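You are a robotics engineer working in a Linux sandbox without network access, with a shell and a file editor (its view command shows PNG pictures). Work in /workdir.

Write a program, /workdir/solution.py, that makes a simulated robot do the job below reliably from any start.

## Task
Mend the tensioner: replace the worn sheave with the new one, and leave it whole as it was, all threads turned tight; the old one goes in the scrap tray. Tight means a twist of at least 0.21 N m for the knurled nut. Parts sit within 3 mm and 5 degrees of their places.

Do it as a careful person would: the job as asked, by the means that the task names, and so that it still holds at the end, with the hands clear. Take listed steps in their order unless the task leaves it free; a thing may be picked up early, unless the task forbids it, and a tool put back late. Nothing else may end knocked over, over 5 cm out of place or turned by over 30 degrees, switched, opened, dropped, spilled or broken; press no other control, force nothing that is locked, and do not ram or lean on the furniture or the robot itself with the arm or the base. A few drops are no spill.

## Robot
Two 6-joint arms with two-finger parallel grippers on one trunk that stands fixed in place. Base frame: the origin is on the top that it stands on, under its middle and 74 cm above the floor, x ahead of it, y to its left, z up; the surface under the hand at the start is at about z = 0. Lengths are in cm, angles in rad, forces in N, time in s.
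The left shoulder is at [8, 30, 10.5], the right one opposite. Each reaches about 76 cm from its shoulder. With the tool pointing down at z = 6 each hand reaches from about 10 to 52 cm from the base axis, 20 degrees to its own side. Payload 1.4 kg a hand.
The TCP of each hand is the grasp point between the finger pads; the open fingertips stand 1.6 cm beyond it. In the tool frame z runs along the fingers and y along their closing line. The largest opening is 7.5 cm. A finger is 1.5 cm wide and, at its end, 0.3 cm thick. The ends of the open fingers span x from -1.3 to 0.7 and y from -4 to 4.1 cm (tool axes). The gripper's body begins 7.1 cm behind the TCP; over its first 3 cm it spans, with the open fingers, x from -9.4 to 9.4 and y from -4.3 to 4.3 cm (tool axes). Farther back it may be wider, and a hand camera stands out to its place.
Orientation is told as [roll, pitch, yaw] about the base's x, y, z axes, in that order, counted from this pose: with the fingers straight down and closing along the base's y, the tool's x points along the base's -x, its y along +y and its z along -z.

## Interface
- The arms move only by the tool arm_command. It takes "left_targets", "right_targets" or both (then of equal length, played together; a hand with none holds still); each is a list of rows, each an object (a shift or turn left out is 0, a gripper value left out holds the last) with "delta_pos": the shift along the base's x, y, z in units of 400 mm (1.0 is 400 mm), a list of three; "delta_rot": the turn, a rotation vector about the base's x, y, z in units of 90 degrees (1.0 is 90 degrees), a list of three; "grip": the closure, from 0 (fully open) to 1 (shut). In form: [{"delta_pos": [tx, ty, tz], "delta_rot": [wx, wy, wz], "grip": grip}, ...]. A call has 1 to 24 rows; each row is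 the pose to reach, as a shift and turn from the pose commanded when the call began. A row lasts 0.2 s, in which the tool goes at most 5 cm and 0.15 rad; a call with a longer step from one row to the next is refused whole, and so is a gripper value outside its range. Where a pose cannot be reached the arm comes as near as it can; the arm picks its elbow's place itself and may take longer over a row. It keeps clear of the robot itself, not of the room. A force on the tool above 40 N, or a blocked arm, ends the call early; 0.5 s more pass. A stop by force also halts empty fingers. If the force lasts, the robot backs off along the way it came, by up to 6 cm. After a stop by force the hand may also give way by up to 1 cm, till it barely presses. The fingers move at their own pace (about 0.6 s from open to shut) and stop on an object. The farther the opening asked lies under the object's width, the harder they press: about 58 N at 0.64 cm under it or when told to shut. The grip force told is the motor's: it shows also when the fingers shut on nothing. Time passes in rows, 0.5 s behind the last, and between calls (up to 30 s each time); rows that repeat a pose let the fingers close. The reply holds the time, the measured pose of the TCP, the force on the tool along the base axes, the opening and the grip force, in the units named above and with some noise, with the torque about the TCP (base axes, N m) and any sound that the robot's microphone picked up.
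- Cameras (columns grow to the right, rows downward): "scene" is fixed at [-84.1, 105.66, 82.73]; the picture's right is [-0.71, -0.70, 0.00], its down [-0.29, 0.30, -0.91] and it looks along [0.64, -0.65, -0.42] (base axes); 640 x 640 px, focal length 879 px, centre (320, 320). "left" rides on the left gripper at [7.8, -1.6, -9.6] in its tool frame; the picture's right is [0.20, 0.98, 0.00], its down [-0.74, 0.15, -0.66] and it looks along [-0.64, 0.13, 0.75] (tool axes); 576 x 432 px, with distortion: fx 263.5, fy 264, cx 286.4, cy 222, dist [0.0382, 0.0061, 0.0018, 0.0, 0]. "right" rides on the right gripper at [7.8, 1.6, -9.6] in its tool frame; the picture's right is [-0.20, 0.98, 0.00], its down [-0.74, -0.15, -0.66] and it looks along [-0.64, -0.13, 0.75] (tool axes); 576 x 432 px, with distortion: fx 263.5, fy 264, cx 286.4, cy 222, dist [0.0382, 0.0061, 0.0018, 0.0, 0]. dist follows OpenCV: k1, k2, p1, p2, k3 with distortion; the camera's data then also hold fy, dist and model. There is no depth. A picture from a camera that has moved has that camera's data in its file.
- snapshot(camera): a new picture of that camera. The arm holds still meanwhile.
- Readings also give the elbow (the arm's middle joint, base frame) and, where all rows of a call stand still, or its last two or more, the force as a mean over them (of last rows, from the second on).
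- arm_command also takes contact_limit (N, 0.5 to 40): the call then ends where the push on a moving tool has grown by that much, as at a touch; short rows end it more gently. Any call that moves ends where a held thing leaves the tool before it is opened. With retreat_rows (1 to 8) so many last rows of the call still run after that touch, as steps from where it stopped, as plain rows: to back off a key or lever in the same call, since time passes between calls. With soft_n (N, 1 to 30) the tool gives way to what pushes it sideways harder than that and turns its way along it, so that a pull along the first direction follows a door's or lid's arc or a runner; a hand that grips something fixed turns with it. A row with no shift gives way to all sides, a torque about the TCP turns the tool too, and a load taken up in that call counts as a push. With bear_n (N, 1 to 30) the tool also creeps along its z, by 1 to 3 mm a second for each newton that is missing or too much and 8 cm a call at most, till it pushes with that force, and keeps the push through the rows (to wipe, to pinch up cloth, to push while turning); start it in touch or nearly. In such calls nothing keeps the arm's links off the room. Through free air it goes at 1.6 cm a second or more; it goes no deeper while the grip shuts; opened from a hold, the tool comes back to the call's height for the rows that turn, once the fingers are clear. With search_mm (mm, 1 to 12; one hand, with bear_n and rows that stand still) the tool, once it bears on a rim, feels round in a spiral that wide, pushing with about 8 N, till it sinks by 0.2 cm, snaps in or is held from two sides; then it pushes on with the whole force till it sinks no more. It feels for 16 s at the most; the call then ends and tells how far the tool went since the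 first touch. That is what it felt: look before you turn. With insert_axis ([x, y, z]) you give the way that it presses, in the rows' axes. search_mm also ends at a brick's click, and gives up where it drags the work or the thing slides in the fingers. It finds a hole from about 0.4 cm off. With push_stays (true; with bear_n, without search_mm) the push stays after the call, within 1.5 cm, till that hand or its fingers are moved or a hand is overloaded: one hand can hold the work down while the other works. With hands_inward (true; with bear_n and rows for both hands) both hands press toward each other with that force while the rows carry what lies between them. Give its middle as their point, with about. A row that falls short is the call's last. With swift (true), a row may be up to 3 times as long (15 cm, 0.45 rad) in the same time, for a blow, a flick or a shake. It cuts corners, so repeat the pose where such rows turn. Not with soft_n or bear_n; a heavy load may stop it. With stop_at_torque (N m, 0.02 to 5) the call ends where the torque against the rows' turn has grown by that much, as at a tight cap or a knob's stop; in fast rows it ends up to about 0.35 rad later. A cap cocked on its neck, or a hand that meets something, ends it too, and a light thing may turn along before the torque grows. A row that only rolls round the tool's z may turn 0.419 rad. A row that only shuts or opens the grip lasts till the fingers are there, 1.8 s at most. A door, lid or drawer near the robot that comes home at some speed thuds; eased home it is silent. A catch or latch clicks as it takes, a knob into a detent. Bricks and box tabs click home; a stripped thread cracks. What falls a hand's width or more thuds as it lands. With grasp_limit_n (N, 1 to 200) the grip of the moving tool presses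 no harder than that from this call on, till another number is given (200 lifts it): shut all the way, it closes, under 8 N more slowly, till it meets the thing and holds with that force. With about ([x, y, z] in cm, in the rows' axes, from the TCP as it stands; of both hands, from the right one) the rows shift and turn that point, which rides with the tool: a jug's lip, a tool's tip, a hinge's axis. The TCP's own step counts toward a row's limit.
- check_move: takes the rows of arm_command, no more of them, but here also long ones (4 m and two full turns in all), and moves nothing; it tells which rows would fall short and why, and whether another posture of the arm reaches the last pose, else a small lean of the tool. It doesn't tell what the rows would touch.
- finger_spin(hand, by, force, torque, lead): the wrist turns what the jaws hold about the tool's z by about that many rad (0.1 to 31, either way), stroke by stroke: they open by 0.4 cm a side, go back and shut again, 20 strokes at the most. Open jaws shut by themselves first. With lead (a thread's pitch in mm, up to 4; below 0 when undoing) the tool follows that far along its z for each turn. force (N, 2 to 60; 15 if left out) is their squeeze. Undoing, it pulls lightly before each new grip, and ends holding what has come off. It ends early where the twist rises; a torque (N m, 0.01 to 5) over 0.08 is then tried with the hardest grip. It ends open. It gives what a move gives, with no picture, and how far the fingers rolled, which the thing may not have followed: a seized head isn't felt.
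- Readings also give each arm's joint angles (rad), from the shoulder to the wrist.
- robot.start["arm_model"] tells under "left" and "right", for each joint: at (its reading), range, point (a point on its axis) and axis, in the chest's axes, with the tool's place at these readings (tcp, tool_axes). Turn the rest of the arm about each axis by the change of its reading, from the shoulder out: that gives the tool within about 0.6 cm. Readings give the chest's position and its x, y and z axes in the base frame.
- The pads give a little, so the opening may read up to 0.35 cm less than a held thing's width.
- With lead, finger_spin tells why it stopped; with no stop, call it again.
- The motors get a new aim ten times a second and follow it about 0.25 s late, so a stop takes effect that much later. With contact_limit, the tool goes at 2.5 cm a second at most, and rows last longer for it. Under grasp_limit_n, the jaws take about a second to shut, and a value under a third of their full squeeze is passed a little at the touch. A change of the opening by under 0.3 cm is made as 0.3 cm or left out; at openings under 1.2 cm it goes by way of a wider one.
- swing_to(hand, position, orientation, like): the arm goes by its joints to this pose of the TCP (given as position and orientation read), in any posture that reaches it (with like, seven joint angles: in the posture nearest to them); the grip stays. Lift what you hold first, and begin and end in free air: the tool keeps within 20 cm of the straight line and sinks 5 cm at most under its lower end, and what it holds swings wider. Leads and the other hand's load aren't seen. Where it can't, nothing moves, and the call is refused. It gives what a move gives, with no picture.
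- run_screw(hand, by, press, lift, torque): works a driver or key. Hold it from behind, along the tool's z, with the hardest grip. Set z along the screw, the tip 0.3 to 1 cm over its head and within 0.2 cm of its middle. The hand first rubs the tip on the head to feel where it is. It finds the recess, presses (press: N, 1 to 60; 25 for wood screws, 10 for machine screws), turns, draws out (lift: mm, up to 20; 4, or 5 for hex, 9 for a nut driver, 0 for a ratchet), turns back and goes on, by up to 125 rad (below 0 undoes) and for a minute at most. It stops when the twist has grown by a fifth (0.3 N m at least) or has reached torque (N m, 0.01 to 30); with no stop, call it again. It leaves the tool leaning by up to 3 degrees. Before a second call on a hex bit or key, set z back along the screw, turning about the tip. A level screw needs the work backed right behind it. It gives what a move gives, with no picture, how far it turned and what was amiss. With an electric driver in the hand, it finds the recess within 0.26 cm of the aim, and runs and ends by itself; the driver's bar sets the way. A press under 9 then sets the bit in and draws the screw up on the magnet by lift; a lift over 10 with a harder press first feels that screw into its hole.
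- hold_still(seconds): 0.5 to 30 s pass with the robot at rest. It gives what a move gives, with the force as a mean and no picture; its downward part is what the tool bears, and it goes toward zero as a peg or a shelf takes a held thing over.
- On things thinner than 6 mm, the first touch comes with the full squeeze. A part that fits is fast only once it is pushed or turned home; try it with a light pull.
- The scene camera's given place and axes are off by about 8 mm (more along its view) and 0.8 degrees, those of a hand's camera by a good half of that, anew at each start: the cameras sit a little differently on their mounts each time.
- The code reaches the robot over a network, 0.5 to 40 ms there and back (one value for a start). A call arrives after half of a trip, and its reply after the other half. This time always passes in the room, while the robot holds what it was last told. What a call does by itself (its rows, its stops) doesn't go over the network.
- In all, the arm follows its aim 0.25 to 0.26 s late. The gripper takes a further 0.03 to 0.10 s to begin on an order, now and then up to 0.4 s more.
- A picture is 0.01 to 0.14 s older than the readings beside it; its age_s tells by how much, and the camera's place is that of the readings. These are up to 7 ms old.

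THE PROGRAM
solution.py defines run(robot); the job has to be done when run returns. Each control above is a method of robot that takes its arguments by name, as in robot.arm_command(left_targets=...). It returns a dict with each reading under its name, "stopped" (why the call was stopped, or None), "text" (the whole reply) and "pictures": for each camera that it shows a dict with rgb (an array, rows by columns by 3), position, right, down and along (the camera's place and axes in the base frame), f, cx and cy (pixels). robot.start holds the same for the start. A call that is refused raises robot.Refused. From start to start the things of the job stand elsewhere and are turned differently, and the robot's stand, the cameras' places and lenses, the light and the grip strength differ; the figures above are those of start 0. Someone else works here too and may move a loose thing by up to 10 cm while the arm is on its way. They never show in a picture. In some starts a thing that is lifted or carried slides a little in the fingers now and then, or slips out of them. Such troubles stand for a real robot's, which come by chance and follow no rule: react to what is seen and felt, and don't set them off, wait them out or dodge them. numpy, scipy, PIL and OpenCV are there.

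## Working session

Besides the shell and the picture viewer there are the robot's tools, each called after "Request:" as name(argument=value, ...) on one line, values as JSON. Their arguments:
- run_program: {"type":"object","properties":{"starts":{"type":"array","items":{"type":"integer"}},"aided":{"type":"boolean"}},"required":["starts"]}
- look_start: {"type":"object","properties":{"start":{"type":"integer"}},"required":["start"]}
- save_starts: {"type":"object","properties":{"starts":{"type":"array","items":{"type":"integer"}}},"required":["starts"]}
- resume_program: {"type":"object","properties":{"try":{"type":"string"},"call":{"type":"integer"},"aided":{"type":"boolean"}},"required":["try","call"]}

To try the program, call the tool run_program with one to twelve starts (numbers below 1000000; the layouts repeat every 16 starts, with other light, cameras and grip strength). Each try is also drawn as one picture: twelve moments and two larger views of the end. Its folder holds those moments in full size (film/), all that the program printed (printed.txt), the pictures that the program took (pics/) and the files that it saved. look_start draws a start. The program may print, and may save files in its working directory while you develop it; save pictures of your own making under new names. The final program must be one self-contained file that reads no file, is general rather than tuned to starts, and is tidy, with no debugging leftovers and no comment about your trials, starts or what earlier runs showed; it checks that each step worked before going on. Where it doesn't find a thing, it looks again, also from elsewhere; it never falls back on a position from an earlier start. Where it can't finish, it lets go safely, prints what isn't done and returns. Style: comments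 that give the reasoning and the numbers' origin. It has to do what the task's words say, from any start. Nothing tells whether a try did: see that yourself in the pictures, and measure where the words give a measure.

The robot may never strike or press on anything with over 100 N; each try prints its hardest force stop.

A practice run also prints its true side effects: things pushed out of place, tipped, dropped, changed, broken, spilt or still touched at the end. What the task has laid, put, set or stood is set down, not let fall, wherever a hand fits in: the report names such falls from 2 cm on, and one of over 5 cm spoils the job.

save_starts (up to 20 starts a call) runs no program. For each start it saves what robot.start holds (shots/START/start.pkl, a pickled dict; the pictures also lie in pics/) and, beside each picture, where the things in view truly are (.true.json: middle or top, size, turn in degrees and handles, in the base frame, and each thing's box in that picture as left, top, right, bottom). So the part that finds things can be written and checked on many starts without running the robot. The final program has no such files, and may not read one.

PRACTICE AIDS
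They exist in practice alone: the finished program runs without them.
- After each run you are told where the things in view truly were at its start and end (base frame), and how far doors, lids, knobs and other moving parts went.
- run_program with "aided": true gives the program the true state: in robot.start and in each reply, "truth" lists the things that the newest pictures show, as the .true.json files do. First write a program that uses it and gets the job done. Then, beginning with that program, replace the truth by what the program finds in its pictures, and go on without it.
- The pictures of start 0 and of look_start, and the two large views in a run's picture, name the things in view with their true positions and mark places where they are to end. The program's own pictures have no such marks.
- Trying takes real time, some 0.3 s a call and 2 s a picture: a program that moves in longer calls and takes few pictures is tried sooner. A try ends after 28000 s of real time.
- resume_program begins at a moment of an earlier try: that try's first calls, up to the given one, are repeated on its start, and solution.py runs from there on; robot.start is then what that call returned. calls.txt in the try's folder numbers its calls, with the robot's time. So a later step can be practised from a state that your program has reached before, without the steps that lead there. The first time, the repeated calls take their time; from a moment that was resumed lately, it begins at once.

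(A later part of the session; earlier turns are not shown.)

```bash
cd /workdir && cat src/f_job.py
```

```text
# ---------------------------------------------------------------- the job
CROSS_Z = 12.2      # things travel at this height: the nuts' tops (10.9), the arm's sag (0.6) and 0.7 to spare
TILTS = np.array([8, 14, 20]) * DEG     # a leaning hand reaches farther: 40, 45 and 49 cm at that height
SPINS = np.array([0, 30, -30, 60, -60, 90, -90]) * DEG
PRESS = 0.35        # an aim this far below a touch presses with 4 N
TIGHT = 0.38        # N m over the joints' friction: 0.21 asked, plus four times the reading's noise
PARK, SCRAP, SEAT = 'on the bench', 'in the scrap tray', 'on the tensioner'


def at_height(pose, z):
    return raised(pose, z - pose[2, 3])


def upright(pose):
    return at(*pose[:3, 3], yaw_of(pose))


class Job:
    def __init__(self, robot):
        self.arms = [Arm(robot, 'right'), Arm(robot, 'left')]
        self.bench = Bench()
        self.todo = ['find the tensioner', 'mend it']

    # -- getting about
    def rise(self, arm):
        """Goes straight up until the fingers and what they hold clear everything."""
        low = (arm.pose @ arm.held.pose)[2, 3] if arm.held else arm.pose[2, 3] - TIP
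        if low < CROSS_Z - 0.7:
            arm.go(raised(arm.pose, CROSS_Z - low))

    def rest(self, arm):
        if not arm.resting:
            self.rise(arm)
            arm.cross(arm.outlook(-25 * DEG * arm.inward, 22))
            arm.resting = True

    def travel(self, arm, T, opening=None):
        for other in self.arms:
            if other is not arm:
                self.rest(other)
        arm.resting = False
        self.rise(arm)
        arm.cross(T, opening)

    def settle(self, arm, wanted, tolerance, *free):
        """Brings the hand to the pose that `wanted` gives, which may change with each picture."""
        for _ in range(4):
            for _ in range(4):      # friction swallows the first corrections
                if arm.off(wanted()) > 0.7 * tolerance:
                    arm.steer(wanted())
            self.watch(arm, *free)
            if arm.off(wanted()) < tolerance:
                return
        if arm.off(wanted()) > 0.5:
            raise Mishap('the hand does not get to its place')

    def watch(self, arm, *free):
        """Looks, and makes sure that the held part and the free things are where they should be."""
        self.bench.look(arm, *free)
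        if arm.held and arm.opening < arm.held.kind.width - 0.8:
            raise Mishap(f'the {arm.held.name} has left the fingers')
        for thing in free:
            if not thing.seen and not thing.mounted:
                thing.lose(thing.pose)
                self.bench.spot(arm, thing)
                raise Mishap(f'the {thing.name} is not where it was')

    # -- finding things
    def outlooks(self, arm):
        """Views that cover all that a hand reaches, the middle of the bench first."""
        return [arm.outlook(heading * DEG * arm.inward, radius)
                for heading, radius in ((68, 16), (28, 16), (-12, 16), (-50, 16), (-20, 28), (20, 28), (55, 28))]

    def outlook_on(self, arm, point, short):
        """A view from `short` cm before a point."""
        heading = np.clip(arm.heading(point) * arm.inward, -80 * DEG, 72 * DEG) * arm.inward     # short of the mast
        return arm.outlook(heading, np.clip(arm.radius(point) - short, 16, 33))

    def find_tensioner(self, arm):
        """Gives the hand's position as seen from the tensioner, and as read."""
        for T in self.outlooks(arm):
            self.travel(arm, T, 7.5)
            seen = self.bench.spot_tensioner(arm)
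            arm.fit_mount()
            if seen is not None:
                return seen, arm.read[:2, 3]
        raise Mishap('the tensioner is nowhere to be seen')

    def survey(self):
        """Finds the tensioner, and learns each arm's errors on it while looking round. Gives the worn sheave."""
        bench = self.bench
        bench.anchor(*zip(*[self.find_tensioner(arm) for arm in self.arms]))
        sheaves = [t for stack in bench.stacks for t in stack[::2]]
        brown = np.zeros(len(sheaves))
        for arm in self.arms[::-1]:
            for T in [self.outlook_on(arm, bench.plate.pose[:, 3], short) for short in (16, 8)] + self.outlooks(arm)[:3]:
                self.travel(arm, T)
                self.glance(arm)
                brown += bench.brownness(arm, sheaves)
        DBG.note('brown', brown)
        if brown.max() < 10:
            raise Mishap('no sheave looks worn')
        worn = sheaves[brown.argmax()]
        worn.name, worn.kind = 'worn sheave', WORN
        return worn

    def glance(self, arm):
        self.bench.look(arm)
        for thing in self.bench.things:
            if thing.pose is None:
                self.bench.spot(arm, thing)
        self.bench.note_bare(arm)

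    def search(self, thing):
        """Looks for a missing thing: round its last place, then everywhere."""
        views = [(arm, T) for arm in self.arms for T in self.outlooks(arm)]
        if thing.last is not None:
            point = thing.last[:, 3]
            views = [(arm, self.outlook_on(arm, point, short)) for arm in self.nearest(point) for short in (4, 12)] + views
        for arm, T in views:
            if thing.pose is None:
                self.travel(arm, T)
                self.glance(arm)
        if thing.pose is None:
            raise Mishap(f'the {thing.name} is nowhere to be seen')

    # -- planning
    def nearest(self, point):
        return sorted(self.arms, key=lambda arm: arm.radius(point))

    def stances(self, arm, thing, grip, pose, any_yaw=False):
        """Turnings of the thing at a pose in which the hand, with this grip, has reach and room."""
        yaws = arm.heading(pose[:, 3]) - yaw_of(grip) + SPINS if any_yaw or thing.kind.round else [yaw_of(pose)]
        skin = hand_skin(thing.kind.opening)
        for yaw in yaws:
            turned = at(*pose[:3, 3], yaw)
            hand = turned @ grip
            points = np.concatenate([apply(raised(hand, dz), skin) for dz in (0, 3, 6)])
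            if (ROBOT.distance(points).min() > 0.5 and self.bench.clearance(points, thing) > 0.15
                    and arm.reaches(hand) and arm.reaches(at_height(turned, CROSS_Z) @ grip)):
                yield turned

    def way(self, thing, start, goal):
        """An arm, grip and stance to take the thing at `start` such that it can be put at `goal`, if one is given."""
        ends = [start] if goal is None else [goal, start]
        for arm in sorted(self.arms, key=lambda arm: max(arm.radius(pose[:, 3]) for pose in ends)):
            for tilt, flip in product(TILTS, [0] if thing.kind.round else [0, np.pi]):
                grip = at(0, 0, 0, flip) @ thing.kind.grip(tilt)
                for pose in ends:
                    stance = next(self.stances(arm, thing, grip, pose), None)
                    if stance is None:
                        break
                else:
                    return arm, grip, stance
        return None

    def parking(self, arm, thing, grip, goal):
        """A free place on the bench, near the arm's side of the tensioner, from which the thing can go on to `goal`."""
        bench, kind = self.bench, thing.kind
        towards = arm.foot - thing.seat[:2, 3]
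        best = thing.seat[:2, 3] + 14 * towards / norm(towards)
        spots = GROUND[::4, ::4][bench.bare[::4, ::4]]
        for x, y in spots[np.argsort(np.linalg.norm(spots - best, axis=1))]:
            if bench.clearance(np.array([(x, y, 0.6)]), thing) < kind.half.min() + 2.5:
                continue
            for pose in self.stances(arm, thing, grip, at(x, y), any_yaw=True):
                outline = apply(pose, kind.skin)
                if (bench.clearance(outline, thing) > 2.5 and ROBOT.distance(outline).min() > 1.5
                        and bench.is_bare(kind, pose) and self.way(thing, pose, goal)):
                    return pose
                if kind.round:
                    break
        raise Mishap(f'there is no room for the {thing.name}')

    # -- taking
    def take(self, thing, arm, grip, stance):
        thing.pose = stance

        def above(dz):
            return lambda: raised(thing.pose, dz) @ grip

        self.travel(arm, at_height(stance, CROSS_Z) @ grip, thing.kind.opening)
        if stance[2, 3] + 6 < CROSS_Z:
            arm.go(above(6)())
        self.watch(arm, thing)
        self.settle(arm, above(2.2), 0.25, thing)
        self.settle(arm, above(0), 0.15, thing)
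        if thing.kind is NUT and thing.mounted:
            self.unscrew(arm, thing, grip)
        else:
            self.shut(arm, thing)
        # The closing fingers have centred and squared the part.
        pose = inv(arm.pose) @ thing.pose
        square = inv(grip)
        square[[0, 2], 3] = pose[[0, 2], 3]
        thing.pose, thing.mounted, arm.held = square, False, thing
        arm.go(raised(arm.pose, 2.5), 0.4)
        self.rise(arm)
        self.watch(arm)

    def shut(self, arm, thing):
        arm.grip(0)
        if abs(arm.opening - thing.kind.width + 0.1) > 0.45:
            arm.grip(thing.kind.opening)
            raise Mishap(f'the fingers missed the {thing.name}')

    # -- putting
    def holding(self, arm, pose):
        """The hand's pose that has the held part at a pose."""
        return pose @ inv(arm.held.pose)

    def lower(self, arm, z):
        """Aims the held part straight down at a height, looks, and gives the height that it has come to."""
        arm.steer(raised(arm.pose, z - (arm.pose @ arm.held.pose)[2, 3]), 0.3)
        self.watch(arm)
        return (arm.pose @ arm.held.pose)[2, 3]

    def let_go(self, arm, mounted):
        thing = arm.held
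        arm.send([arm.read])        # a pressing hand would spring down as it opens
        arm.grip(thing.kind.opening)
        thing.pose, thing.mounted, arm.held = upright(arm.pose @ thing.pose), mounted, None

    def set_down(self, arm, goal, *free):
        """Puts the held part on the bench or, with that among the free things, in the tray."""
        thing = arm.held
        self.travel(arm, self.holding(arm, at_height(goal(), CROSS_Z)))
        arm.go(self.holding(arm, raised(goal(), 6)))
        self.watch(arm, *free)
        self.settle(arm, lambda: self.holding(arm, raised(goal(), 4)), 0.4, *free)
        self.settle(arm, lambda: self.holding(arm, raised(goal(), 1)), 0.3)
        floor = goal()[2, 3]
        if self.lower(arm, floor - PRESS) > floor + 0.35:
            raise Mishap(f'something is under the {thing.name}')
        self.let_go(arm, False)
        thing.pose = at_height(thing.pose, floor)
        arm.go(raised(arm.pose, 4.5), 0.7)
        self.watch(arm, thing)

    def wiggle(self, arm):
        """Feels round with the pressed part: 0.45 cm outdoes the joints' friction and a miss of 0.15."""
        centre = arm.aim
        radii = 0.45 * np.minimum(np.arange(2, 24) / 16, 1)
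        arm.send([moved(centre, np.r_[r * np.cos(0.9 * k), r * np.sin(0.9 * k), 0, 0, 0, 1.2 * DEG * np.sin(2.1 * k)])
                  for k, r in enumerate(radii)] + [centre] * 2)
        self.watch(arm)
        return (arm.pose @ arm.held.pose)[2, 3]

    def enter(self, arm, seat):
        """Gets the held part onto its post. The bores leave 0.12 cm, less than the joints' friction, which
        however repeats: so after a miss the same dip is made again, shifted by what it missed."""
        mouth = arm.held.kind.mouth
        if mouth + 1.1 < STUD_TOP:
            self.settle(arm, lambda: self.holding(arm, at_height(seat, STUD_TOP + 0.7)), 0.2)
        self.settle(arm, lambda: self.holding(arm, at_height(seat, max(mouth + 1.1, 0))), 0.08)
        for dip in range(8):
            above = arm.aim
            if self.lower(arm, mouth - 0.6) < mouth:
                return
            miss = gap(arm.pose @ arm.held.pose, seat) * (1, 1, 0, 1, 1, 1)
            DBG.note('missed by', miss)
            if (dip % 2 or norm(miss[:2]) < 0.08) and self.wiggle(arm) < mouth:
                return
            arm.line(moved(above, miss), 0.4)
        raise Mishap(f'the {arm.held.name} does not go on its post')

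    def mount(self, arm, seat):
        thing, home = arm.held, seat[2, 3]
        self.travel(arm, self.holding(arm, at_height(seat, CROSS_Z)))
        self.watch(arm)
        self.enter(arm, seat)
        if thing.kind is NUT:
            self.screw_on(arm, thing)
        else:
            z = self.lower(arm, home - PRESS)
            for _ in range(3):
                if z > home + 0.2:
                    self.lower(arm, home - PRESS)
                    z = self.wiggle(arm)
            if z > home + 0.2:
                raise Mishap(f'the {thing.name} sticks on its post')
            self.let_go(arm, True)
            thing.pose = seat
        arm.go(raised(arm.pose, 3), 0.7)
        self.watch(arm, thing)
        if not thing.seen or abs(thing.pose[2, 3] - home) > 0.2:
            raise Mishap(f'the {thing.name} is not down on its seat')
        thing.pose = thing.seat

    # -- the nuts
    def round_nut(self, arm, nut, grip, spin, dz=0.):
        """The hand's pose on the nut, turned about the stud. The hand leans, so the wrist alone can't do this."""
        return at(*nut.seat[:2, 3], nut.pose[2, 3] + dz, arm.heading(nut.seat[:, 3]) + spin) @ grip

    def span(self, arm, nut, grip):
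        """How far to either side the hand can turn the nut, even at the stud's top."""
        dz = STUD_TOP + 0.4 - nut.pose[2, 3]
        for span in np.array([80, 65, 50]) * DEG:
            if all(arm.reaches(self.round_nut(arm, nut, grip, side * span, dz)) for side in (-1, 1)):
                return span
        return 35 * DEG

    def stroke(self, arm, nut, grip, end, dz, **options):
        start = arm.spin(arm.pose)
        spins = np.linspace(start, end, int(abs(end - start) / (8 * DEG)) + 2)[1:]
        return arm.send([arm.as_read(self.round_nut(arm, nut, grip, spin, dz)) for spin in spins], **options)

    def regrip(self, arm, nut, grip, spin, sag):
        """Takes the nut anew at another spin. Gives the sag, by which strokes have to be aimed too high."""
        if arm.opening < NUT.opening - 0.5:
            arm.grip(NUT.opening)
        self.stroke(arm, nut, grip, spin, sag)
        low = self.round_nut(arm, nut, grip, spin)[2, 3] - arm.pose[2, 3]
        if abs(low) > 0.15:
            sag = np.clip(sag + low, -0.3, 1.)
            arm.go(self.round_nut(arm, nut, grip, spin, sag))
        self.shut(arm, nut)
        return sag

    def unscrew(self, arm, nut, grip):
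        """Ends with the freed nut in the fingers. Its thread is 6 turns of 0.125 cm long."""
        span, sag = self.span(arm, nut, grip), 0.2
        self.stroke(arm, nut, grip, -span / 2, sag)
        self.watch(arm)
        for _ in range(int(9 * np.pi / span)):
            sag = self.regrip(arm, nut, grip, -span, sag)
            self.stroke(arm, nut, grip, span, sag)
            z = nut.pose[2, 3]
            if z > NUT_Z + 0.5:     # near the end: a pull of 7 N tells whether it is off
                arm.go(self.round_nut(arm, nut, grip, span, sag + 0.7), 0.25)
            self.watch(arm, nut)
            DBG.note('nut z', nut.pose[2, 3])
            if z > NUT_Z + 0.5:
                if nut.pose[2, 3] > z + 0.25:
                    self.stroke(arm, nut, grip, span / 3, sag)
                    nut.pose = upright(arm.pose @ inv(grip))
                    return
                arm.go(self.round_nut(arm, nut, grip, span, sag))
        arm.grip(NUT.opening)
        raise Mishap(f'the {nut.name} does not come off')

    def screw_on(self, arm, nut):
        """Runs the held nut, which sits on the stud's end, down and tightens it. Ends with open fingers."""
        grip, held = NUT.grip(np.arccos(-arm.pose[2, 2])), inv(nut.pose)
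        held = at(0, 0, 0, -yaw_of(held)) @ held
        nut.pose, nut.mounted, arm.held = at_height(nut.seat, (arm.pose @ nut.pose)[2, 3]), True, None
        span, sag, friction = self.span(arm, nut, grip), 0.2, []
        self.stroke(arm, nut, held, span, -0.1)
        self.stroke(arm, nut, held, -span, -0.3)
        for _ in range(int(10 * np.pi / span)):
            self.watch(arm, nut)
            DBG.note('nut z', nut.pose[2, 3], arm.torque)
            sag = self.regrip(arm, nut, grip, span, sag)
            press = 0.45 if nut.pose[2, 3] > NUT_Z + 0.55 else 0.1      # till the thread has surely caught
            if self.stroke(arm, nut, grip, -span, sag - press, stop_at_torque=0.15):
                friction.append(abs(arm.torque))
                continue
            self.watch(arm, nut)
            if nut.pose[2, 3] < NUT_Z + 0.15 and self.tighten(arm, nut, grip, sag, np.median(friction or [0.1])):
                arm.go(self.round_nut(arm, nut, grip, arm.spin(arm.pose), sag))
                arm.grip(NUT.opening)
                return
        arm.grip(NUT.opening)
        raise Mishap(f'the {nut.name} does not run down')

    def tighten(self, arm, nut, grip, sag, friction):
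        """The twist grows by 0.08 N m in 3 degrees, and the fingers would slip at 0.75."""
        self.regrip(arm, nut, grip, 20 * DEG, sag)
        last = 0
        for spin in np.arange(17, -20, -3) * DEG:
            arm.send([arm.as_read(self.round_nut(arm, nut, grip, spin, sag))] * 2)
            DBG.note('twist', arm.torque, friction)
            if (arm.torque + last) / 2 - friction > TIGHT - 0.04:
                return True
            last = arm.torque
        return False

    # -- whole moves
    def goal(self, thing, place):
        return at_height(self.bench.tray.pose, TRAY_FLOOR) if place is SCRAP else thing.seat

    def carry(self, thing, place):
        """One leg of a part's way. Tells whether it has arrived; if no one hand can do it, it is put down between them."""
        bench = self.bench
        arm = next((arm for arm in self.arms if arm.held is thing), None)
        for missing in [thing] + [bench.tray] * (place is SCRAP):
            if missing.pose is None:
                self.search(missing)
        goal = self.goal(thing, place)
        if arm is None:
            way = (place is not PARK and self.way(thing, thing.pose, goal)) or self.way(thing, thing.pose, None)
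            if not way:
                raise Mishap(f'no hand can get at the {thing.name}')
            arm = way[0]
            self.take(thing, *way)
        grip = inv(thing.pose)
        stance = None if place is PARK else next(self.stances(arm, thing, grip, goal), None)
        if stance is None:
            spot = self.parking(arm, thing, grip, goal)
            self.set_down(arm, lambda: spot)
            return place is PARK
        if place is SEAT:
            self.mount(arm, stance)
            return True
        self.set_down(arm, lambda: at(*bench.tray.pose[:2, 3], TRAY_FLOOR, yaw_of(stance)), bench.tray)
        return True

    def bring(self, thing, place):
        for _ in range(8):
            try:
                if self.carry(thing, place):
                    return
            except Mishap as mishap:
                print(f'Trying again: {mishap}.')
                self.recover()
        raise Mishap(f'the {thing.name} could not be put {place}')

    def recover(self):
        for arm in self.arms:
            if arm.held and arm.opening < arm.held.kind.width - 0.8:
                arm.held.lose(upright(arm.pose @ arm.held.pose))
                arm.held = None

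    def mend(self):
        bench = self.bench
        worn = self.survey()
        for thing in (bench.new, bench.tray):
            self.search(thing)
        bench.new.seat = worn.seat
        stack = next(stack for stack in bench.stacks if worn in stack)
        above = bench.nuts + [bench.bar] + stack[:stack.index(worn):-1]
        steps = [(t, PARK) for t in above] + [(worn, SCRAP)] + [(t, SEAT) for t in [bench.new] + above[::-1]]
        self.steps(steps)

    def steps(self, steps):
        while steps:
            self.todo = [f'put the {thing.name} {place}' for thing, place in steps]
            DBG.step(self, steps)
            self.bring(*steps.pop(0))
        self.todo = []
        for arm in self.arms:
            self.rest(arm)


def run(robot):
    job = Job(robot)
    try:
        job.mend()
    except Mishap as mishap:
        print(f'Given up: {mishap}. Not done: {"; ".join(job.todo)}.')
```

```bash
cd /workdir && for f in dev/mk.sh dev/dbg.py dev/last.sh dev/off.py dev/paint.py dev/mont.py; do echo "#### $f"; cat $f; done; ls runs | tail -30; ls shots | wc -l
```

```text
#### dev/mk.sh
#!/bin/sh
# usage: mk.sh [checkpoint [steps]]
cd /workdir
cat src/a_geometry.py dev/dbg.py src/b_vision.py src/c_shapes.py src/d_arm.py src/e_bench.py src/f_job.py > solution.py
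cat >> solution.py <<EOT

_run=run
def run(robot):
    robot=Spy(robot)
    try:
        if not '$1': return _run(robot)
        job, steps = DBG.resume(robot, '$1')
        job.steps(steps${2:+[:$2]})
    except Exception:
        print(traceback.format_exc())
    finally:
        _p('END real',round(time.time()-DBG.t0),'cpu',round(time.process_time()))
EOT
python -c "compile(open('solution.py').read(),'s','exec')"
#### dev/dbg.py
import pickle, os, time, sys, traceback
np.set_printoptions(suppress=True, linewidth=220, precision=2)
_say=print
_log=open('log.txt','a')
def print(*a,**k): _say(*a,**k); _say('!!!',*a,**k,file=_log,flush=True)
def _p(*a,**k): _say(*a,**k,file=_log,flush=True)
class DBG:
    n=0; last=None; base=0; reply=None; t0=time.time()
    @staticmethod
    def fit(view,edges,off,found,seen): DBG.last=(view,edges,off,found,seen)
    @staticmethod
    def draw(tag='',sc=1.5,path=None):
        view,e,off,found,seen=DBG.last
        im=cv2.resize(np.clip(view.rgb*view.white,0,255).astype(np.uint8)[:,:,::-1],None,fx=sc,fy=sc,interpolation=cv2.INTER_CUBIC)
        for u,s,n,o,g in zip(e.uv,seen,e.normal,off,found):
            p=s-n*o
            q=tuple(np.round(((p+.5)*sc-.5)*16).astype(int))
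            cv2.circle(im,q,16,((0,255,0) if abs(o)<1.2 else (255,255,0)) if g else (255,0,255),-1,cv2.LINE_AA,4)
        if path: cv2.imwrite(path,im); return
        os.makedirs('fit',exist_ok=True)
        cv2.imwrite(f'fit/{DBG.n:03d}_{tag}.jpg',im,[cv2.IMWRITE_JPEG_QUALITY,80]); DBG.n+=1
    @staticmethod
    def call(arm): return DBG.base+getattr(arm.robot,'_n',0)
    @staticmethod
    def extra(r): return [l for l in r['text'].split('\n') if not (l.startswith(('t:','left_','right_','chest')) or 'joints allow' in l)]
    @staticmethod
    def sent(arm,r,T,options):
        x=gap(T,arm.read); P=arm.pose
        _p(f"   [{DBG.call(arm)}] t={r['t']} {arm.name[0]} pos",P[:3,3],'spin',round(np.degrees(arm.spin(P))),'lag',x[:3],np.degrees(x[3:]).round(1),'F',np.array(r[arm.name+'_ft_force']),'w',arm.opening,r[arm.name+'_finger_force'],options or '',r['stopped'] or '',DBG.extra(r) or '')
    @staticmethod
    def look(arm,pose,left,bodies,free):
        s=gap(arm.pose,pose); DBG.draw(arm.name[0]+str(DBG.call(arm)))
        fixed=[b for t,b in bodies.items() if t.mounted]
        K={id(v):k for k,v in globals().items() if isinstance(v,Kind)}
        with open('looks.pkl','ab') as f: pickle.dump(dict(n=DBG.n-1,shot=DBG.shots-1,call=DBG.call(arm),arm=arm.name,pose=pose,prior=arm.pose,doubt=arm.doubt,read=arm.read,joints=arm.joints,mount=arm.mount,opening=arm.opening,truth=DBG.reply.get('truth'),
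            things=[dict(name=t.name,kind=K[id(t.kind)],before=t.pose,pose=b.pose,held=b.carried,mounted=t.mounted,spread=b.spread,matched=b.matched,expected=b.expected) for t,b in bodies.items()]),f)
        _p(f'  look {DBG.n-1} [{DBG.call(arm)}] {arm.name[0]} pos',pose[:3,3],'surprise',s[:3],np.degrees(s[3:]).round(1),'sd',np.sqrt(np.diag(left))[:3].max().round(2),f'{sum(b.matched for b in fixed)}/{sum(b.expected for b in fixed)}',
           *[f'| {t.name} {b.matched}/{b.expected} {(pose@b.pose if b.carried else b.pose)[:3,3]}'+(f' ax {np.degrees((pose@b.pose)[:2,2]).round(1)} in {b.pose[:3,3]}' if b.carried else '')+('' if t.kind.round else f' yaw {np.degrees(yaw_of(pose@b.pose if b.carried else b.pose)):.1f}') for t,b in bodies.items() if b.spread is not None])
    @staticmethod
    def spot(arm,thing,pose,body):
        DBG.draw('spot'); _p(f'  spot {DBG.n-1}',thing.name,pose[:3,3],'->',body.pose[:3,3],f'yaw {np.degrees(yaw_of(body.pose)):.0f} {body.matched}/{body.expected}')
    @staticmethod
    def note(*a): _p('      ',*a)
    @staticmethod
    def step(job,steps):
        n=DBG.call(job.arms[0])-1
        _p('STEP',steps[0][0].name,steps[0][1],'call',n,'real',round(time.time()-DBG.t0),'cpu',round(time.process_time()))
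        th=job.bench.things; K={id(v):k for k,v in globals().items() if isinstance(v,Kind)}
        d=dict(call=n,W=job.bench.plate.pose,bare=job.bench.bare,things=[{**t.__dict__,'kind':K[id(t.kind)]} for t in th],steps=[(th.index(t),p) for t,p in steps],
               arms=[{k:v for k,v in a.__dict__.items() if k not in('robot','view','held')} for a in job.arms])
        pickle.dump(d,open(f'ck_{n}.pkl','wb'))
    @staticmethod
    def resume(robot,path):
        d=pickle.load(open('/workdir/runs/'+path,'rb')); job=Job.__new__(Job); job.arms=[]; DBG.base=d['call']
        for v in d['arms']:
            a=Arm.__new__(Arm); a.__dict__.update(v); a.robot=robot; a.held=None; job.arms.append(a)
        b=job.bench=Bench(); b.assemble(d['W']); b.bare=d['bare']
        for t,v in zip(b.things,d['things']): t.__dict__.update({**v,'kind':globals()[v['kind']]})
        P={p:p for p in(PARK,SCRAP,SEAT)}
        return job,[(b.things[i],P[p]) for i,p in d['steps']]
class Spy:
    def __init__(s,r): s._r=r
    def __getattr__(s,k): return getattr(s._r,k)
    def snapshot(s,**k):
        r=DBG.reply=s._r.snapshot(**k); DBG.shots=getattr(DBG,'shots',0)+1
        old=getattr(DBG,'truth',{}); DBG.truth=old; new=[]
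        for t in r.get('truth') or []:
            if 'centre' in t:
                key=(t['name'],tuple(t['centre']),t['tilt'])
                if key not in old: old[key]=1; new.append(f"{t['name']} {t['centre']} y{t['yaw']} t{t['tilt']}")
        if new: _p('      truth:','; '.join(new))
        return r
#### dev/last.sh
#!/bin/sh
d=$(ls -d /workdir/runs/* | tail -1); echo $d; cat $d/log.txt
#### dev/off.py
import pickle,glob,sys,os,json
_cwd=os.getcwd(); os.chdir('/tmp')
exec(''.join(open('/workdir/'+f).read() for f in ['src/a_geometry.py','dev/dbg.py','src/b_vision.py','src/c_shapes.py','src/d_arm.py','src/e_bench.py','src/f_job.py']))
os.chdir(_cwd); print=_say
@lru_cache(None)
def shots(run): return sorted((f[:-4] for f in glob.glob(run+'/pics/*.png') if not os.path.basename(f).startswith('000')),key=lambda f:int(os.path.basename(f).split('_')[0]))
def picture(run,shot):
    b=shots(run)[shot]; d=json.load(open(b+'.json')); d['rgb']=cv2.imread(b+'.png')[:,:,::-1]; return d
def looks(run):
    out=[]
    with open(run+'/looks.pkl','rb') as f:
        while True:
            try: out.append(pickle.load(f))
            except EOFError: return out
def view_of(run,L): return View(picture(run,L['shot']))
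def bodies_of(L,key='pose'):
    return [Body(globals()[t['kind']].solid,t[key],t['held'],t['spread'],t['mounted'] or t['spread'] is not None) for t in L['things']]+[Body(s,np.eye(4),True,used=False) for s in hand_solids(round(L['opening'],1))]
#### dev/paint.py
exec(open('/workdir/dev/off.py').read())
names='TABLE BLUE YELLOW BROWN RED BRASS BLACK STEEL GREY FINGER HOLE'.split()
S={m:[] for m in range(11)}
for run in sys.argv[1:]:
    Ls=looks(run); step=max(1,len(Ls)//25)
    for L in Ls[::step]:
        fx=[t for t in L['things'] if t['mounted']]; e=sum(t['expected'] for t in fx)
        if e<100 or sum(t['matched'] for t in fx)<.7*e: continue
        L['things']=[t for t in L['things'] if t['kind']!='TRAY' and (t['mounted'] or t['spread'] is not None)]
        for t in L['things']:
            if t['name']=='right upper sheave': t['kind']='WORN'
        bs=bodies_of(L); bs[-2].used=True
        tr=[t for t in L['truth'] or [] if t['name']=='scrap tray']; bar=[t for t in L['truth'] or [] if t['name']=='worn sheave']
        v=view_of(run,L)
        if tr:
            b=Body(TRAY.solid,at(*tr[0]['centre'][:2],0,tr[0]['yaw']*DEG),spread=LYING*2); oth=[Body(x.solid,x.pose,x.carried,used=False) for x in bs]
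            fit(v,L['pose'],np.eye(6)*1e-8,L['mount'],[b]+oth,WIDE)
            if share([b])>.4: bs.append(b)
        known=[b.in_camera(L['pose'],L['mount']) for b in bs]
        E=Edges(v,known,[i for i,b in enumerate(bs) if b.used])
        for side,m in((-2.5,E.inner),(2.5,E.outer)):
            uv=(E.uv+side*E.normal).astype(np.float32)
            t=tone(cv2.remap(v.rgb,uv[:,None],None,cv2.INTER_LINEAR)[:,0])
            for k in set(m): S[k].append(t[m==k])
for k in S:
    if not S[k]: continue
    x=np.concatenate(S[k]); mu=np.median(x,0); sd=1.48*np.median(abs(x-mu),0)
    for _ in range(20):
        w=8/(5+(((x-mu)/sd)**2).sum(1)); mu=(w[:,None]*x).sum(0)/w.sum(); sd=np.sqrt((w[:,None]*(x-mu)**2).mean(0))
    c=np.corrcoef(x[w>.3].T)
    print(f'{names[k]:7s}{len(x):6d}',np.array2string(np.r_[mu,sd],precision=3),' old',np.array2string(PAINT[k],precision=3),'corr',c[0,1].round(1),c[0,2].round(1),c[1,2].round(1))
pickle.dump(S,open('/tmp/S.pkl','wb'))
#### dev/mont.py
import sys,glob,os
from PIL import Image, ImageDraw
def mont(files,out,cols=3,scale=1.0,crop=None,rot=False):
    ims=[]
    for f in files:
        im=Image.open(f).convert('RGB')
        if crop: im=im.crop(crop)
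        if rot: im=im.rotate(180)
        if scale!=1: im=im.resize((int(im.width*scale),int(im.height*scale)),Image.LANCZOS)
        ImageDraw.Draw(im).text((3,3),os.path.basename(f),fill=(255,0,255))
        ims.append(im)
    w=max(i.width for i in ims);h=max(i.height for i in ims)
    W=Image.new('RGB',(w*cols,h*((len(ims)+cols-1)//cols)))
    for i,im in enumerate(ims): W.paste(im,((i%cols)*w,(i//cols)*h))
    W.save(out)
if __name__=='__main__':
    import argparse
    a=argparse.ArgumentParser(); a.add_argument('files',nargs='+'); a.add_argument('-o',default='pics/m.png'); a.add_argument('-c',type=int,default=3); a.add_argument('-s',type=float,default=1); a.add_argument('--crop',type=int,nargs=4); a.add_argument('-r',action='store_true')
    a=a.parse_args(); mont(a.files,a.o,a.c,a.s,a.crop,a.r)
008_start0
009_start0
010_start0
010_start3
010_start4
011_start0
012_start0
013_start0
014_start0
015_start0
016_start0
017_start0
018_start0
019_start0
020_start0
021_start0
022_start0
023_start0
024_start1
024_start10
024_start11
024_start12
024_start2
024_start3
024_start4
024_start5
024_start6
024_start7
024_start8
024_start9
76
```

```bash
cd /workdir && cp src/b_vision.py /tmp/b_vision_old.py && ls runs/024_start7/pics | head -80 && grep -v '^   \[' runs/024_start7/log.txt | cut -c1-220 | head -80
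```

```text
000_left.json
000_left.png
000_right.json
000_right.png
000_scene.json
000_scene.png
006_right.json
006_right.png
008_right.json
008_right.png
011_right.json
011_right.png
013_right.json
013_right.png
015_right.json
015_right.png
018_right.json
018_right.png
020_right.json
020_right.png
024_left.json
024_left.png
027_left.json
027_left.png
029_left.json
029_left.png
031_left.json
031_left.png
034_left.json
034_left.png
036_left.json
036_left.png
040_right.json
040_right.png
042_right.json
042_right.png
044_right.json
044_right.png
047_right.json
047_right.png
049_right.json
049_right.png
052_right.json
052_right.png
054_right.json
054_right.png
057_right.json
057_right.png
059_right.json
059_right.png
062_right.json
062_right.png
064_right.json
064_right.png
067_right.json
067_right.png
071_left.json
071_left.png
073_left.json
073_left.png
076_left.json
076_left.png
078_left.json
078_left.png
080_left.json
080_left.png
083_left.json
083_left.png
085_left.json
085_left.png
      truth: sheave [30.5, 15.5, 3.0] y-90.0 t0; sheave [30.5, 4.5, 3.0] y-90.0 t0; sheave [30.5, 15.5, 6.3] y-90.0 t0; shaft spacer [30.5, 15.5, 8.0] y-90.0 t0; sheave [28.9, 33.1, 1.2] y111.0 t0; shaft spacer [30.5, 4.
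  look 0 [6] r pos [  8.05 -14.33  15.35] surprise [-4.14  0.73  0.34] [-1.8  0.3  6.8] sd 0.71 47/142
  look 1 [6] r pos [ 12.79 -15.53  15.56] surprise [ 0.6  -0.48  0.55] [-2.5  0.1  0.8] sd 0.61 50/218
  look 2 [6] r pos [  9.52 -14.31  15.27] surprise [-2.67  0.75  0.26] [-1.2  0.3  2.3] sd 0.73 47/148
  look 3 [6] r pos [ -0.84 -13.3   14.73] surprise [-13.03   1.75  -0.27] [ -0.5  -0.1 -30.4] sd 0.24 116/149
      truth: repair clipboard [63.0, -38.0, 0.6] y-99.0 t0
  look 4 [18] r pos [21.53 -7.2  14.68] surprise [-0.62 -0.13 -0.24] [-0.6 -0.4 -0.8] sd 0.08 218/237
  look 5 [21] l pos [18.64  9.78 14.67] surprise [ 6.65 -5.35 -0.36] [ 2.5 -0.  -1.6] sd 0.23 104/235
  look 6 [21] l pos [18.68 17.82 14.77] surprise [ 6.69  2.69 -0.25] [ 2.7  0.3 -1.9] sd 0.08 228/262
  look 7 [23] l pos [17.2  20.25 14.78] surprise [-0.91  0.34 -0.15] [1.8 1.6 0.6] sd 0.09 194/227
  spot 8 new sheave [27. 33.  0.] -> [27.17 33.21 -0.  ] yaw 3 67/83
  look 9 [25] l pos [23.67 15.79 14.93] surprise [0.17 0.29 0.07] [ 0.1 -0.   0.1] sd 0.04 307/348
  spot 10 scrap tray [ 23.5 -13.5   0. ] -> [ 23.89 -11.94  -0.  ] yaw 93 5/49
  spot 11 scrap tray [ 25.5 -14.    0. ] -> [ 28.88 -12.44  -0.  ] yaw 170 20/48
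  spot 12 scrap tray [ 25.5 -14.5   0. ] -> [ 25.1 -13.9  -0. ] yaw 34 2/37
  spot 13 scrap tray [27. -6.  0.] -> [29.52 -5.19  0.  ] yaw 76 12/45
  look 14 [27] l pos [12.34 14.99 14.97] surprise [ 0.27 -0.03 -0.04] [ 0.1 -0.3  0.3] sd 0.06 255/291
  spot 15 scrap tray [28.5 -7.5  0. ] -> [29.59 -9.32  0.  ] yaw 96 6/34
  spot 16 scrap tray [28.5 -8.5  0. ] -> [28.31 -8.68 -0.  ] yaw 15 8/39
  spot 17 scrap tray [ 1.  -3.5  0. ] -> [-0.76 -4.14  0.  ] yaw 33 10/66
  spot 18 scrap tray [ 2. -3.  0.] -> [ 1.44 -3.83  0.  ] yaw 96 11/78
  look 19 [29] l pos [19.85 22.49 14.87] surprise [-0.08  0.04 -0.  ] [-0.   0.1  0.1] sd 0.05 232/274
  spot 20 scrap tray [27.5 -9.   0. ] -> [ 28.35 -11.4    0.  ] yaw 80 17/28
  spot 21 scrap tray [26.5 -9.5  0. ] -> [ 28.92 -12.28   0.  ] yaw 169 14/27
  spot 22 scrap tray [26.5 -7.5  0. ] -> [26.72 -7.81  0.  ] yaw 36 0/25
  spot 23 scrap tray [ 27.5 -16.    0. ] -> [ 27.53 -16.19   0.  ] yaw 21 2/20
  look 24 [31] l pos [21.46 33.37 14.88] surprise [-0.1   0.14 -0.05] [-0.2  0.1  0.5] sd 0.08 112/115
      truth: sheave grease tin [68.0, 55.0, 3.8] y-131.0 t0
  look 25 [34] r pos [21.79 -4.02 14.69] surprise [ 0.05 -0.47 -0.29] [-0.7 -0.5  2.1] sd 0.05 268/299
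  spot 26 scrap tray [ 29.5 -10.    0. ] -> [ 28.15 -11.51  -0.  ] yaw 78 30/89
  spot 27 scrap tray [29.5 -9.   0. ] -> [28.51 -9.88 -0.  ] yaw 157 16/92
  spot 28 scrap tray [29.5 -8.5  0. ] -> [28.49 -8.79 -0.  ] yaw 25 8/103
  spot 29 scrap tray [ 36.5 -13.5   0. ] -> [ 36.57 -14.4   -0.  ] yaw 146 4/69
  look 30 [36] r pos [22.78 -1.6  15.  ] surprise [-0.17  0.09  0.02] [-0.1  0.1  0.2] sd 0.04 296/332
  spot 31 scrap tray [29.  -8.5  0. ] -> [28.53 -9.76 -0.  ] yaw 156 12/82
  spot 32 scrap tray [29.5 -8.   0. ] -> [28.61 -7.75 -0.  ] yaw 81 27/96
  spot 33 scrap tray [37.5 -9.   0. ] -> [37.49 -8.64  0.  ] yaw 1 6/93
  look 34 [38] r pos [ 12.52 -15.14  15.03] surprise [ 0.29 -0.32  0.01] [-0. -0. -0.] sd 0.14 132/166
  spot 35 scrap tray [ 28.  -13.5   0. ] -> [ 28.56 -12.78   0.  ] yaw 170 23/102
  spot 36 scrap tray [ 28.5 -13.    0. ] -> [ 28.02 -11.9    0.  ] yaw 79 53/100
  spot 37 scrap tray [2. 0. 0.] -> [ 3.66 -1.03 -0.  ] yaw 45 2/95
  spot 38 scrap tray [1. 0. 0.] -> [1.03 0.1  0.  ] yaw 149 6/68
  look 39 [40] r pos [ 20.29 -22.04  15.32] surprise [0.22 0.31 0.34] [ 0.7 -0.7  0.2] sd 0.18 55/81
  spot 40 scrap tray [ 28.  -13.5   0. ] -> [ 29.05 -13.16   0.  ] yaw 167 24/114
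  spot 41 scrap tray [ 28.5 -12.5   0. ] -> [ 27.95 -11.89  -0.  ] yaw 81 56/113
  spot 42 scrap tray [ 36.5 -12.5   0. ] -> [ 35.31 -13.58  -0.  ] yaw 148 3/96
  spot 43 scrap tray [ 37.  -11.5   0. ] -> [ 36.24 -11.9   -0.  ] yaw 16 12/92
  look 44 [42] r pos [ 21.69 -33.34  15.04] surprise [0. 0. 0.] [-0.  0. -0.] sd 0.34 0/0
  spot 45 scrap tray [ 29.5 -19.    0. ] -> [ 29.5 -19.    0. ] yaw -0 0/69
  spot 46 scrap tray [ 29.  -19.5   0. ] -> [ 26.45 -19.17  -0.  ] yaw 81 14/64
       brown [-18.93  73.37 -61.82 -76.99]
  look 47 [44] r pos [ 12.06 -15.39  15.21] surprise [-0.   -0.06 -0.  ] [-0.1  0.1  0.1] sd 0.11 140/188
  spot 48 scrap tray [ 28.  -13.5   0. ] -> [ 28.44 -12.92   0.  ] yaw 170 15/101
  spot 49 scrap tray [ 28.5 -14.5   0. ] -> [ 27.89 -14.44  -0.  ] yaw 71 16/107
  spot 50 scrap tray [1.5 0.  0. ] -> [ 1.43 -0.06 -0.  ] yaw 150 6/68
  spot 51 scrap tray [2. 0. 0.] -> [2.38 0.57 0.  ] yaw 72 8/74
  look 52 [46] r pos [ 20.24 -22.42  15.11] surprise [0.08 0.02 0.01] [ 0.   0.1 -0.1] sd 0.16 66/98
  spot 53 scrap tray [ 28.  -13.5   0. ] -> [ 29.05 -13.14   0.  ] yaw 167 27/113
  spot 54 scrap tray [ 28.5 -13.    0. ] -> [ 27.96 -11.86  -0.  ] yaw 81 62/110
  spot 55 scrap tray [ 36.5 -13.5   0. ] -> [ 35.34 -14.58  -0.  ] yaw 139 7/100
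  spot 56 scrap tray [ 37.  -12.5   0. ] -> [ 35.35 -13.79  -0.  ] yaw 74 8/93
  look 57 [48] r pos [ 21.57 -33.46  14.93] surprise [0. 0. 0.] [0. 0. 0.] sd 0.3 0/0
  spot 58 scrap tray [ 29.5 -19.5   0. ] -> [ 29.5 -19.5   0. ] yaw -0 0/65
  spot 59 scrap tray [ 29.  -19.5   0. ] -> [ 26.62 -19.16  -0.  ] yaw 81 14/64
  look 60 [50] r pos [ 16.23 -42.22  15.06] surprise [0. 0. 0.] [ 0.  0. -0.] sd 0.4 0/0
  look 61 [52] r pos [ 32.31 -39.63  15.02] surprise [0. 0. 0.] [0. 0. 0.] sd 0.35 0/0
  look 62 [54] r pos [ 32.3  -20.47  14.97] surprise [ 0.04 -0.07  0.04] [ 0.1 -0.1 -0.2] sd 0.14 62/74
  spot 63 scrap tray [ 30. -11.   0.] -> [ 28.68 -11.85   0.  ] yaw 80 32/84
  spot 64 scrap tray [ 31. -11.   0.] -> [ 30.76 -10.59  -0.  ] yaw 128 15/101
  spot 65 scrap tray [ 32.5 -10.    0. ] -> [ 32.5  -10.83  -0.  ] yaw -1 5/81
  spot 66 scrap tray [ 29.  -17.5   0. ] -> [ 26.98 -17.4   -0.  ] yaw -10 13/79
  look 67 [56] r pos [22.14 -7.12 14.97] surprise [ 0.04 -0.02 -0.01] [ 0.   0.  -0.1] sd 0.05 232/270
  spot 68 scrap tray [ 29. -11.   0.] -> [ 28.01 -11.57  -0.  ] yaw 80 62/112
  spot 69 scrap tray [ 28.5 -11.5   0. ] -> [ 28.06 -11.41  -0.  ] yaw 161 18/116
  spot 70 scrap tray [30. -3.  0.] -> [30.15 -3.27 -0.  ] yaw 178 13/112
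  spot 71 scrap tray [29.  -2.5  0. ] -> [29.98 -1.87 -0.  ] yaw 80 15/115
  look 72 [59] l pos [12.16 14.97 14.97] surprise [ 0.01  0.01 -0.  ] [-0.  -0.   0.2] sd 0.05 259/296
  spot 73 scrap tray [28.5 -7.5  0. ] -> [29.65 -9.59  0.  ] yaw 97 9/34
  spot 74 scrap tray [28.5 -8.5  0. ] -> [28.34 -8.69 -0.  ] yaw 15 8/39
  spot 75 scrap tray [ 1.  -3.5  0. ] -> [-0.83 -4.07  0.  ] yaw 32 9/66
```

```bash
cd /workdir && python dev/mont.py $(ls runs/024_start7/pics/*.png | grep -v 000_ | head -12) -o pics/m.png -c 4 -s 0.7
```

```text
(no output)
```

View /workdir/pics/m.png

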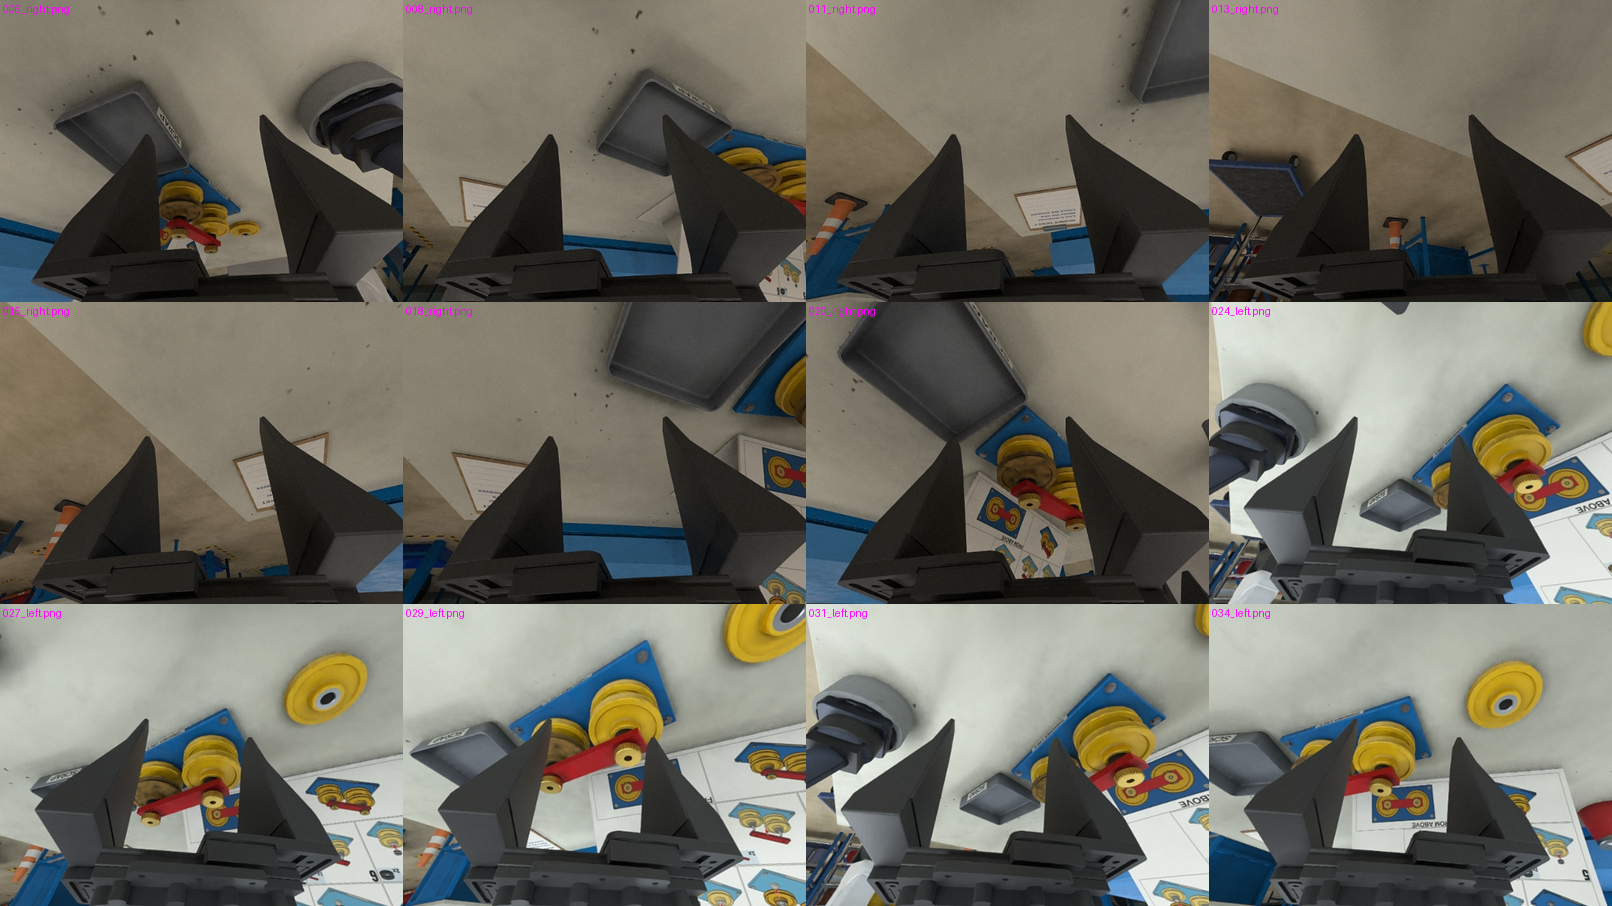

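```bash
cd /workdir && python dev/mont.py runs/024_start7/fit/036_spot.jpg runs/024_start7/fit/054_spot.jpg runs/024_start7/fit/068_spot.jpg runs/024_start7/fit/026_spot.jpg -o pics/m.png -c 2 -s 0.9; grep -m1 'truth:' runs/024_start7/log.txt | tr ';' '\n' | grep -i tray
```

```text
 scrap tray [27.6, -11.7, 1.6] y-102.0 t0
```

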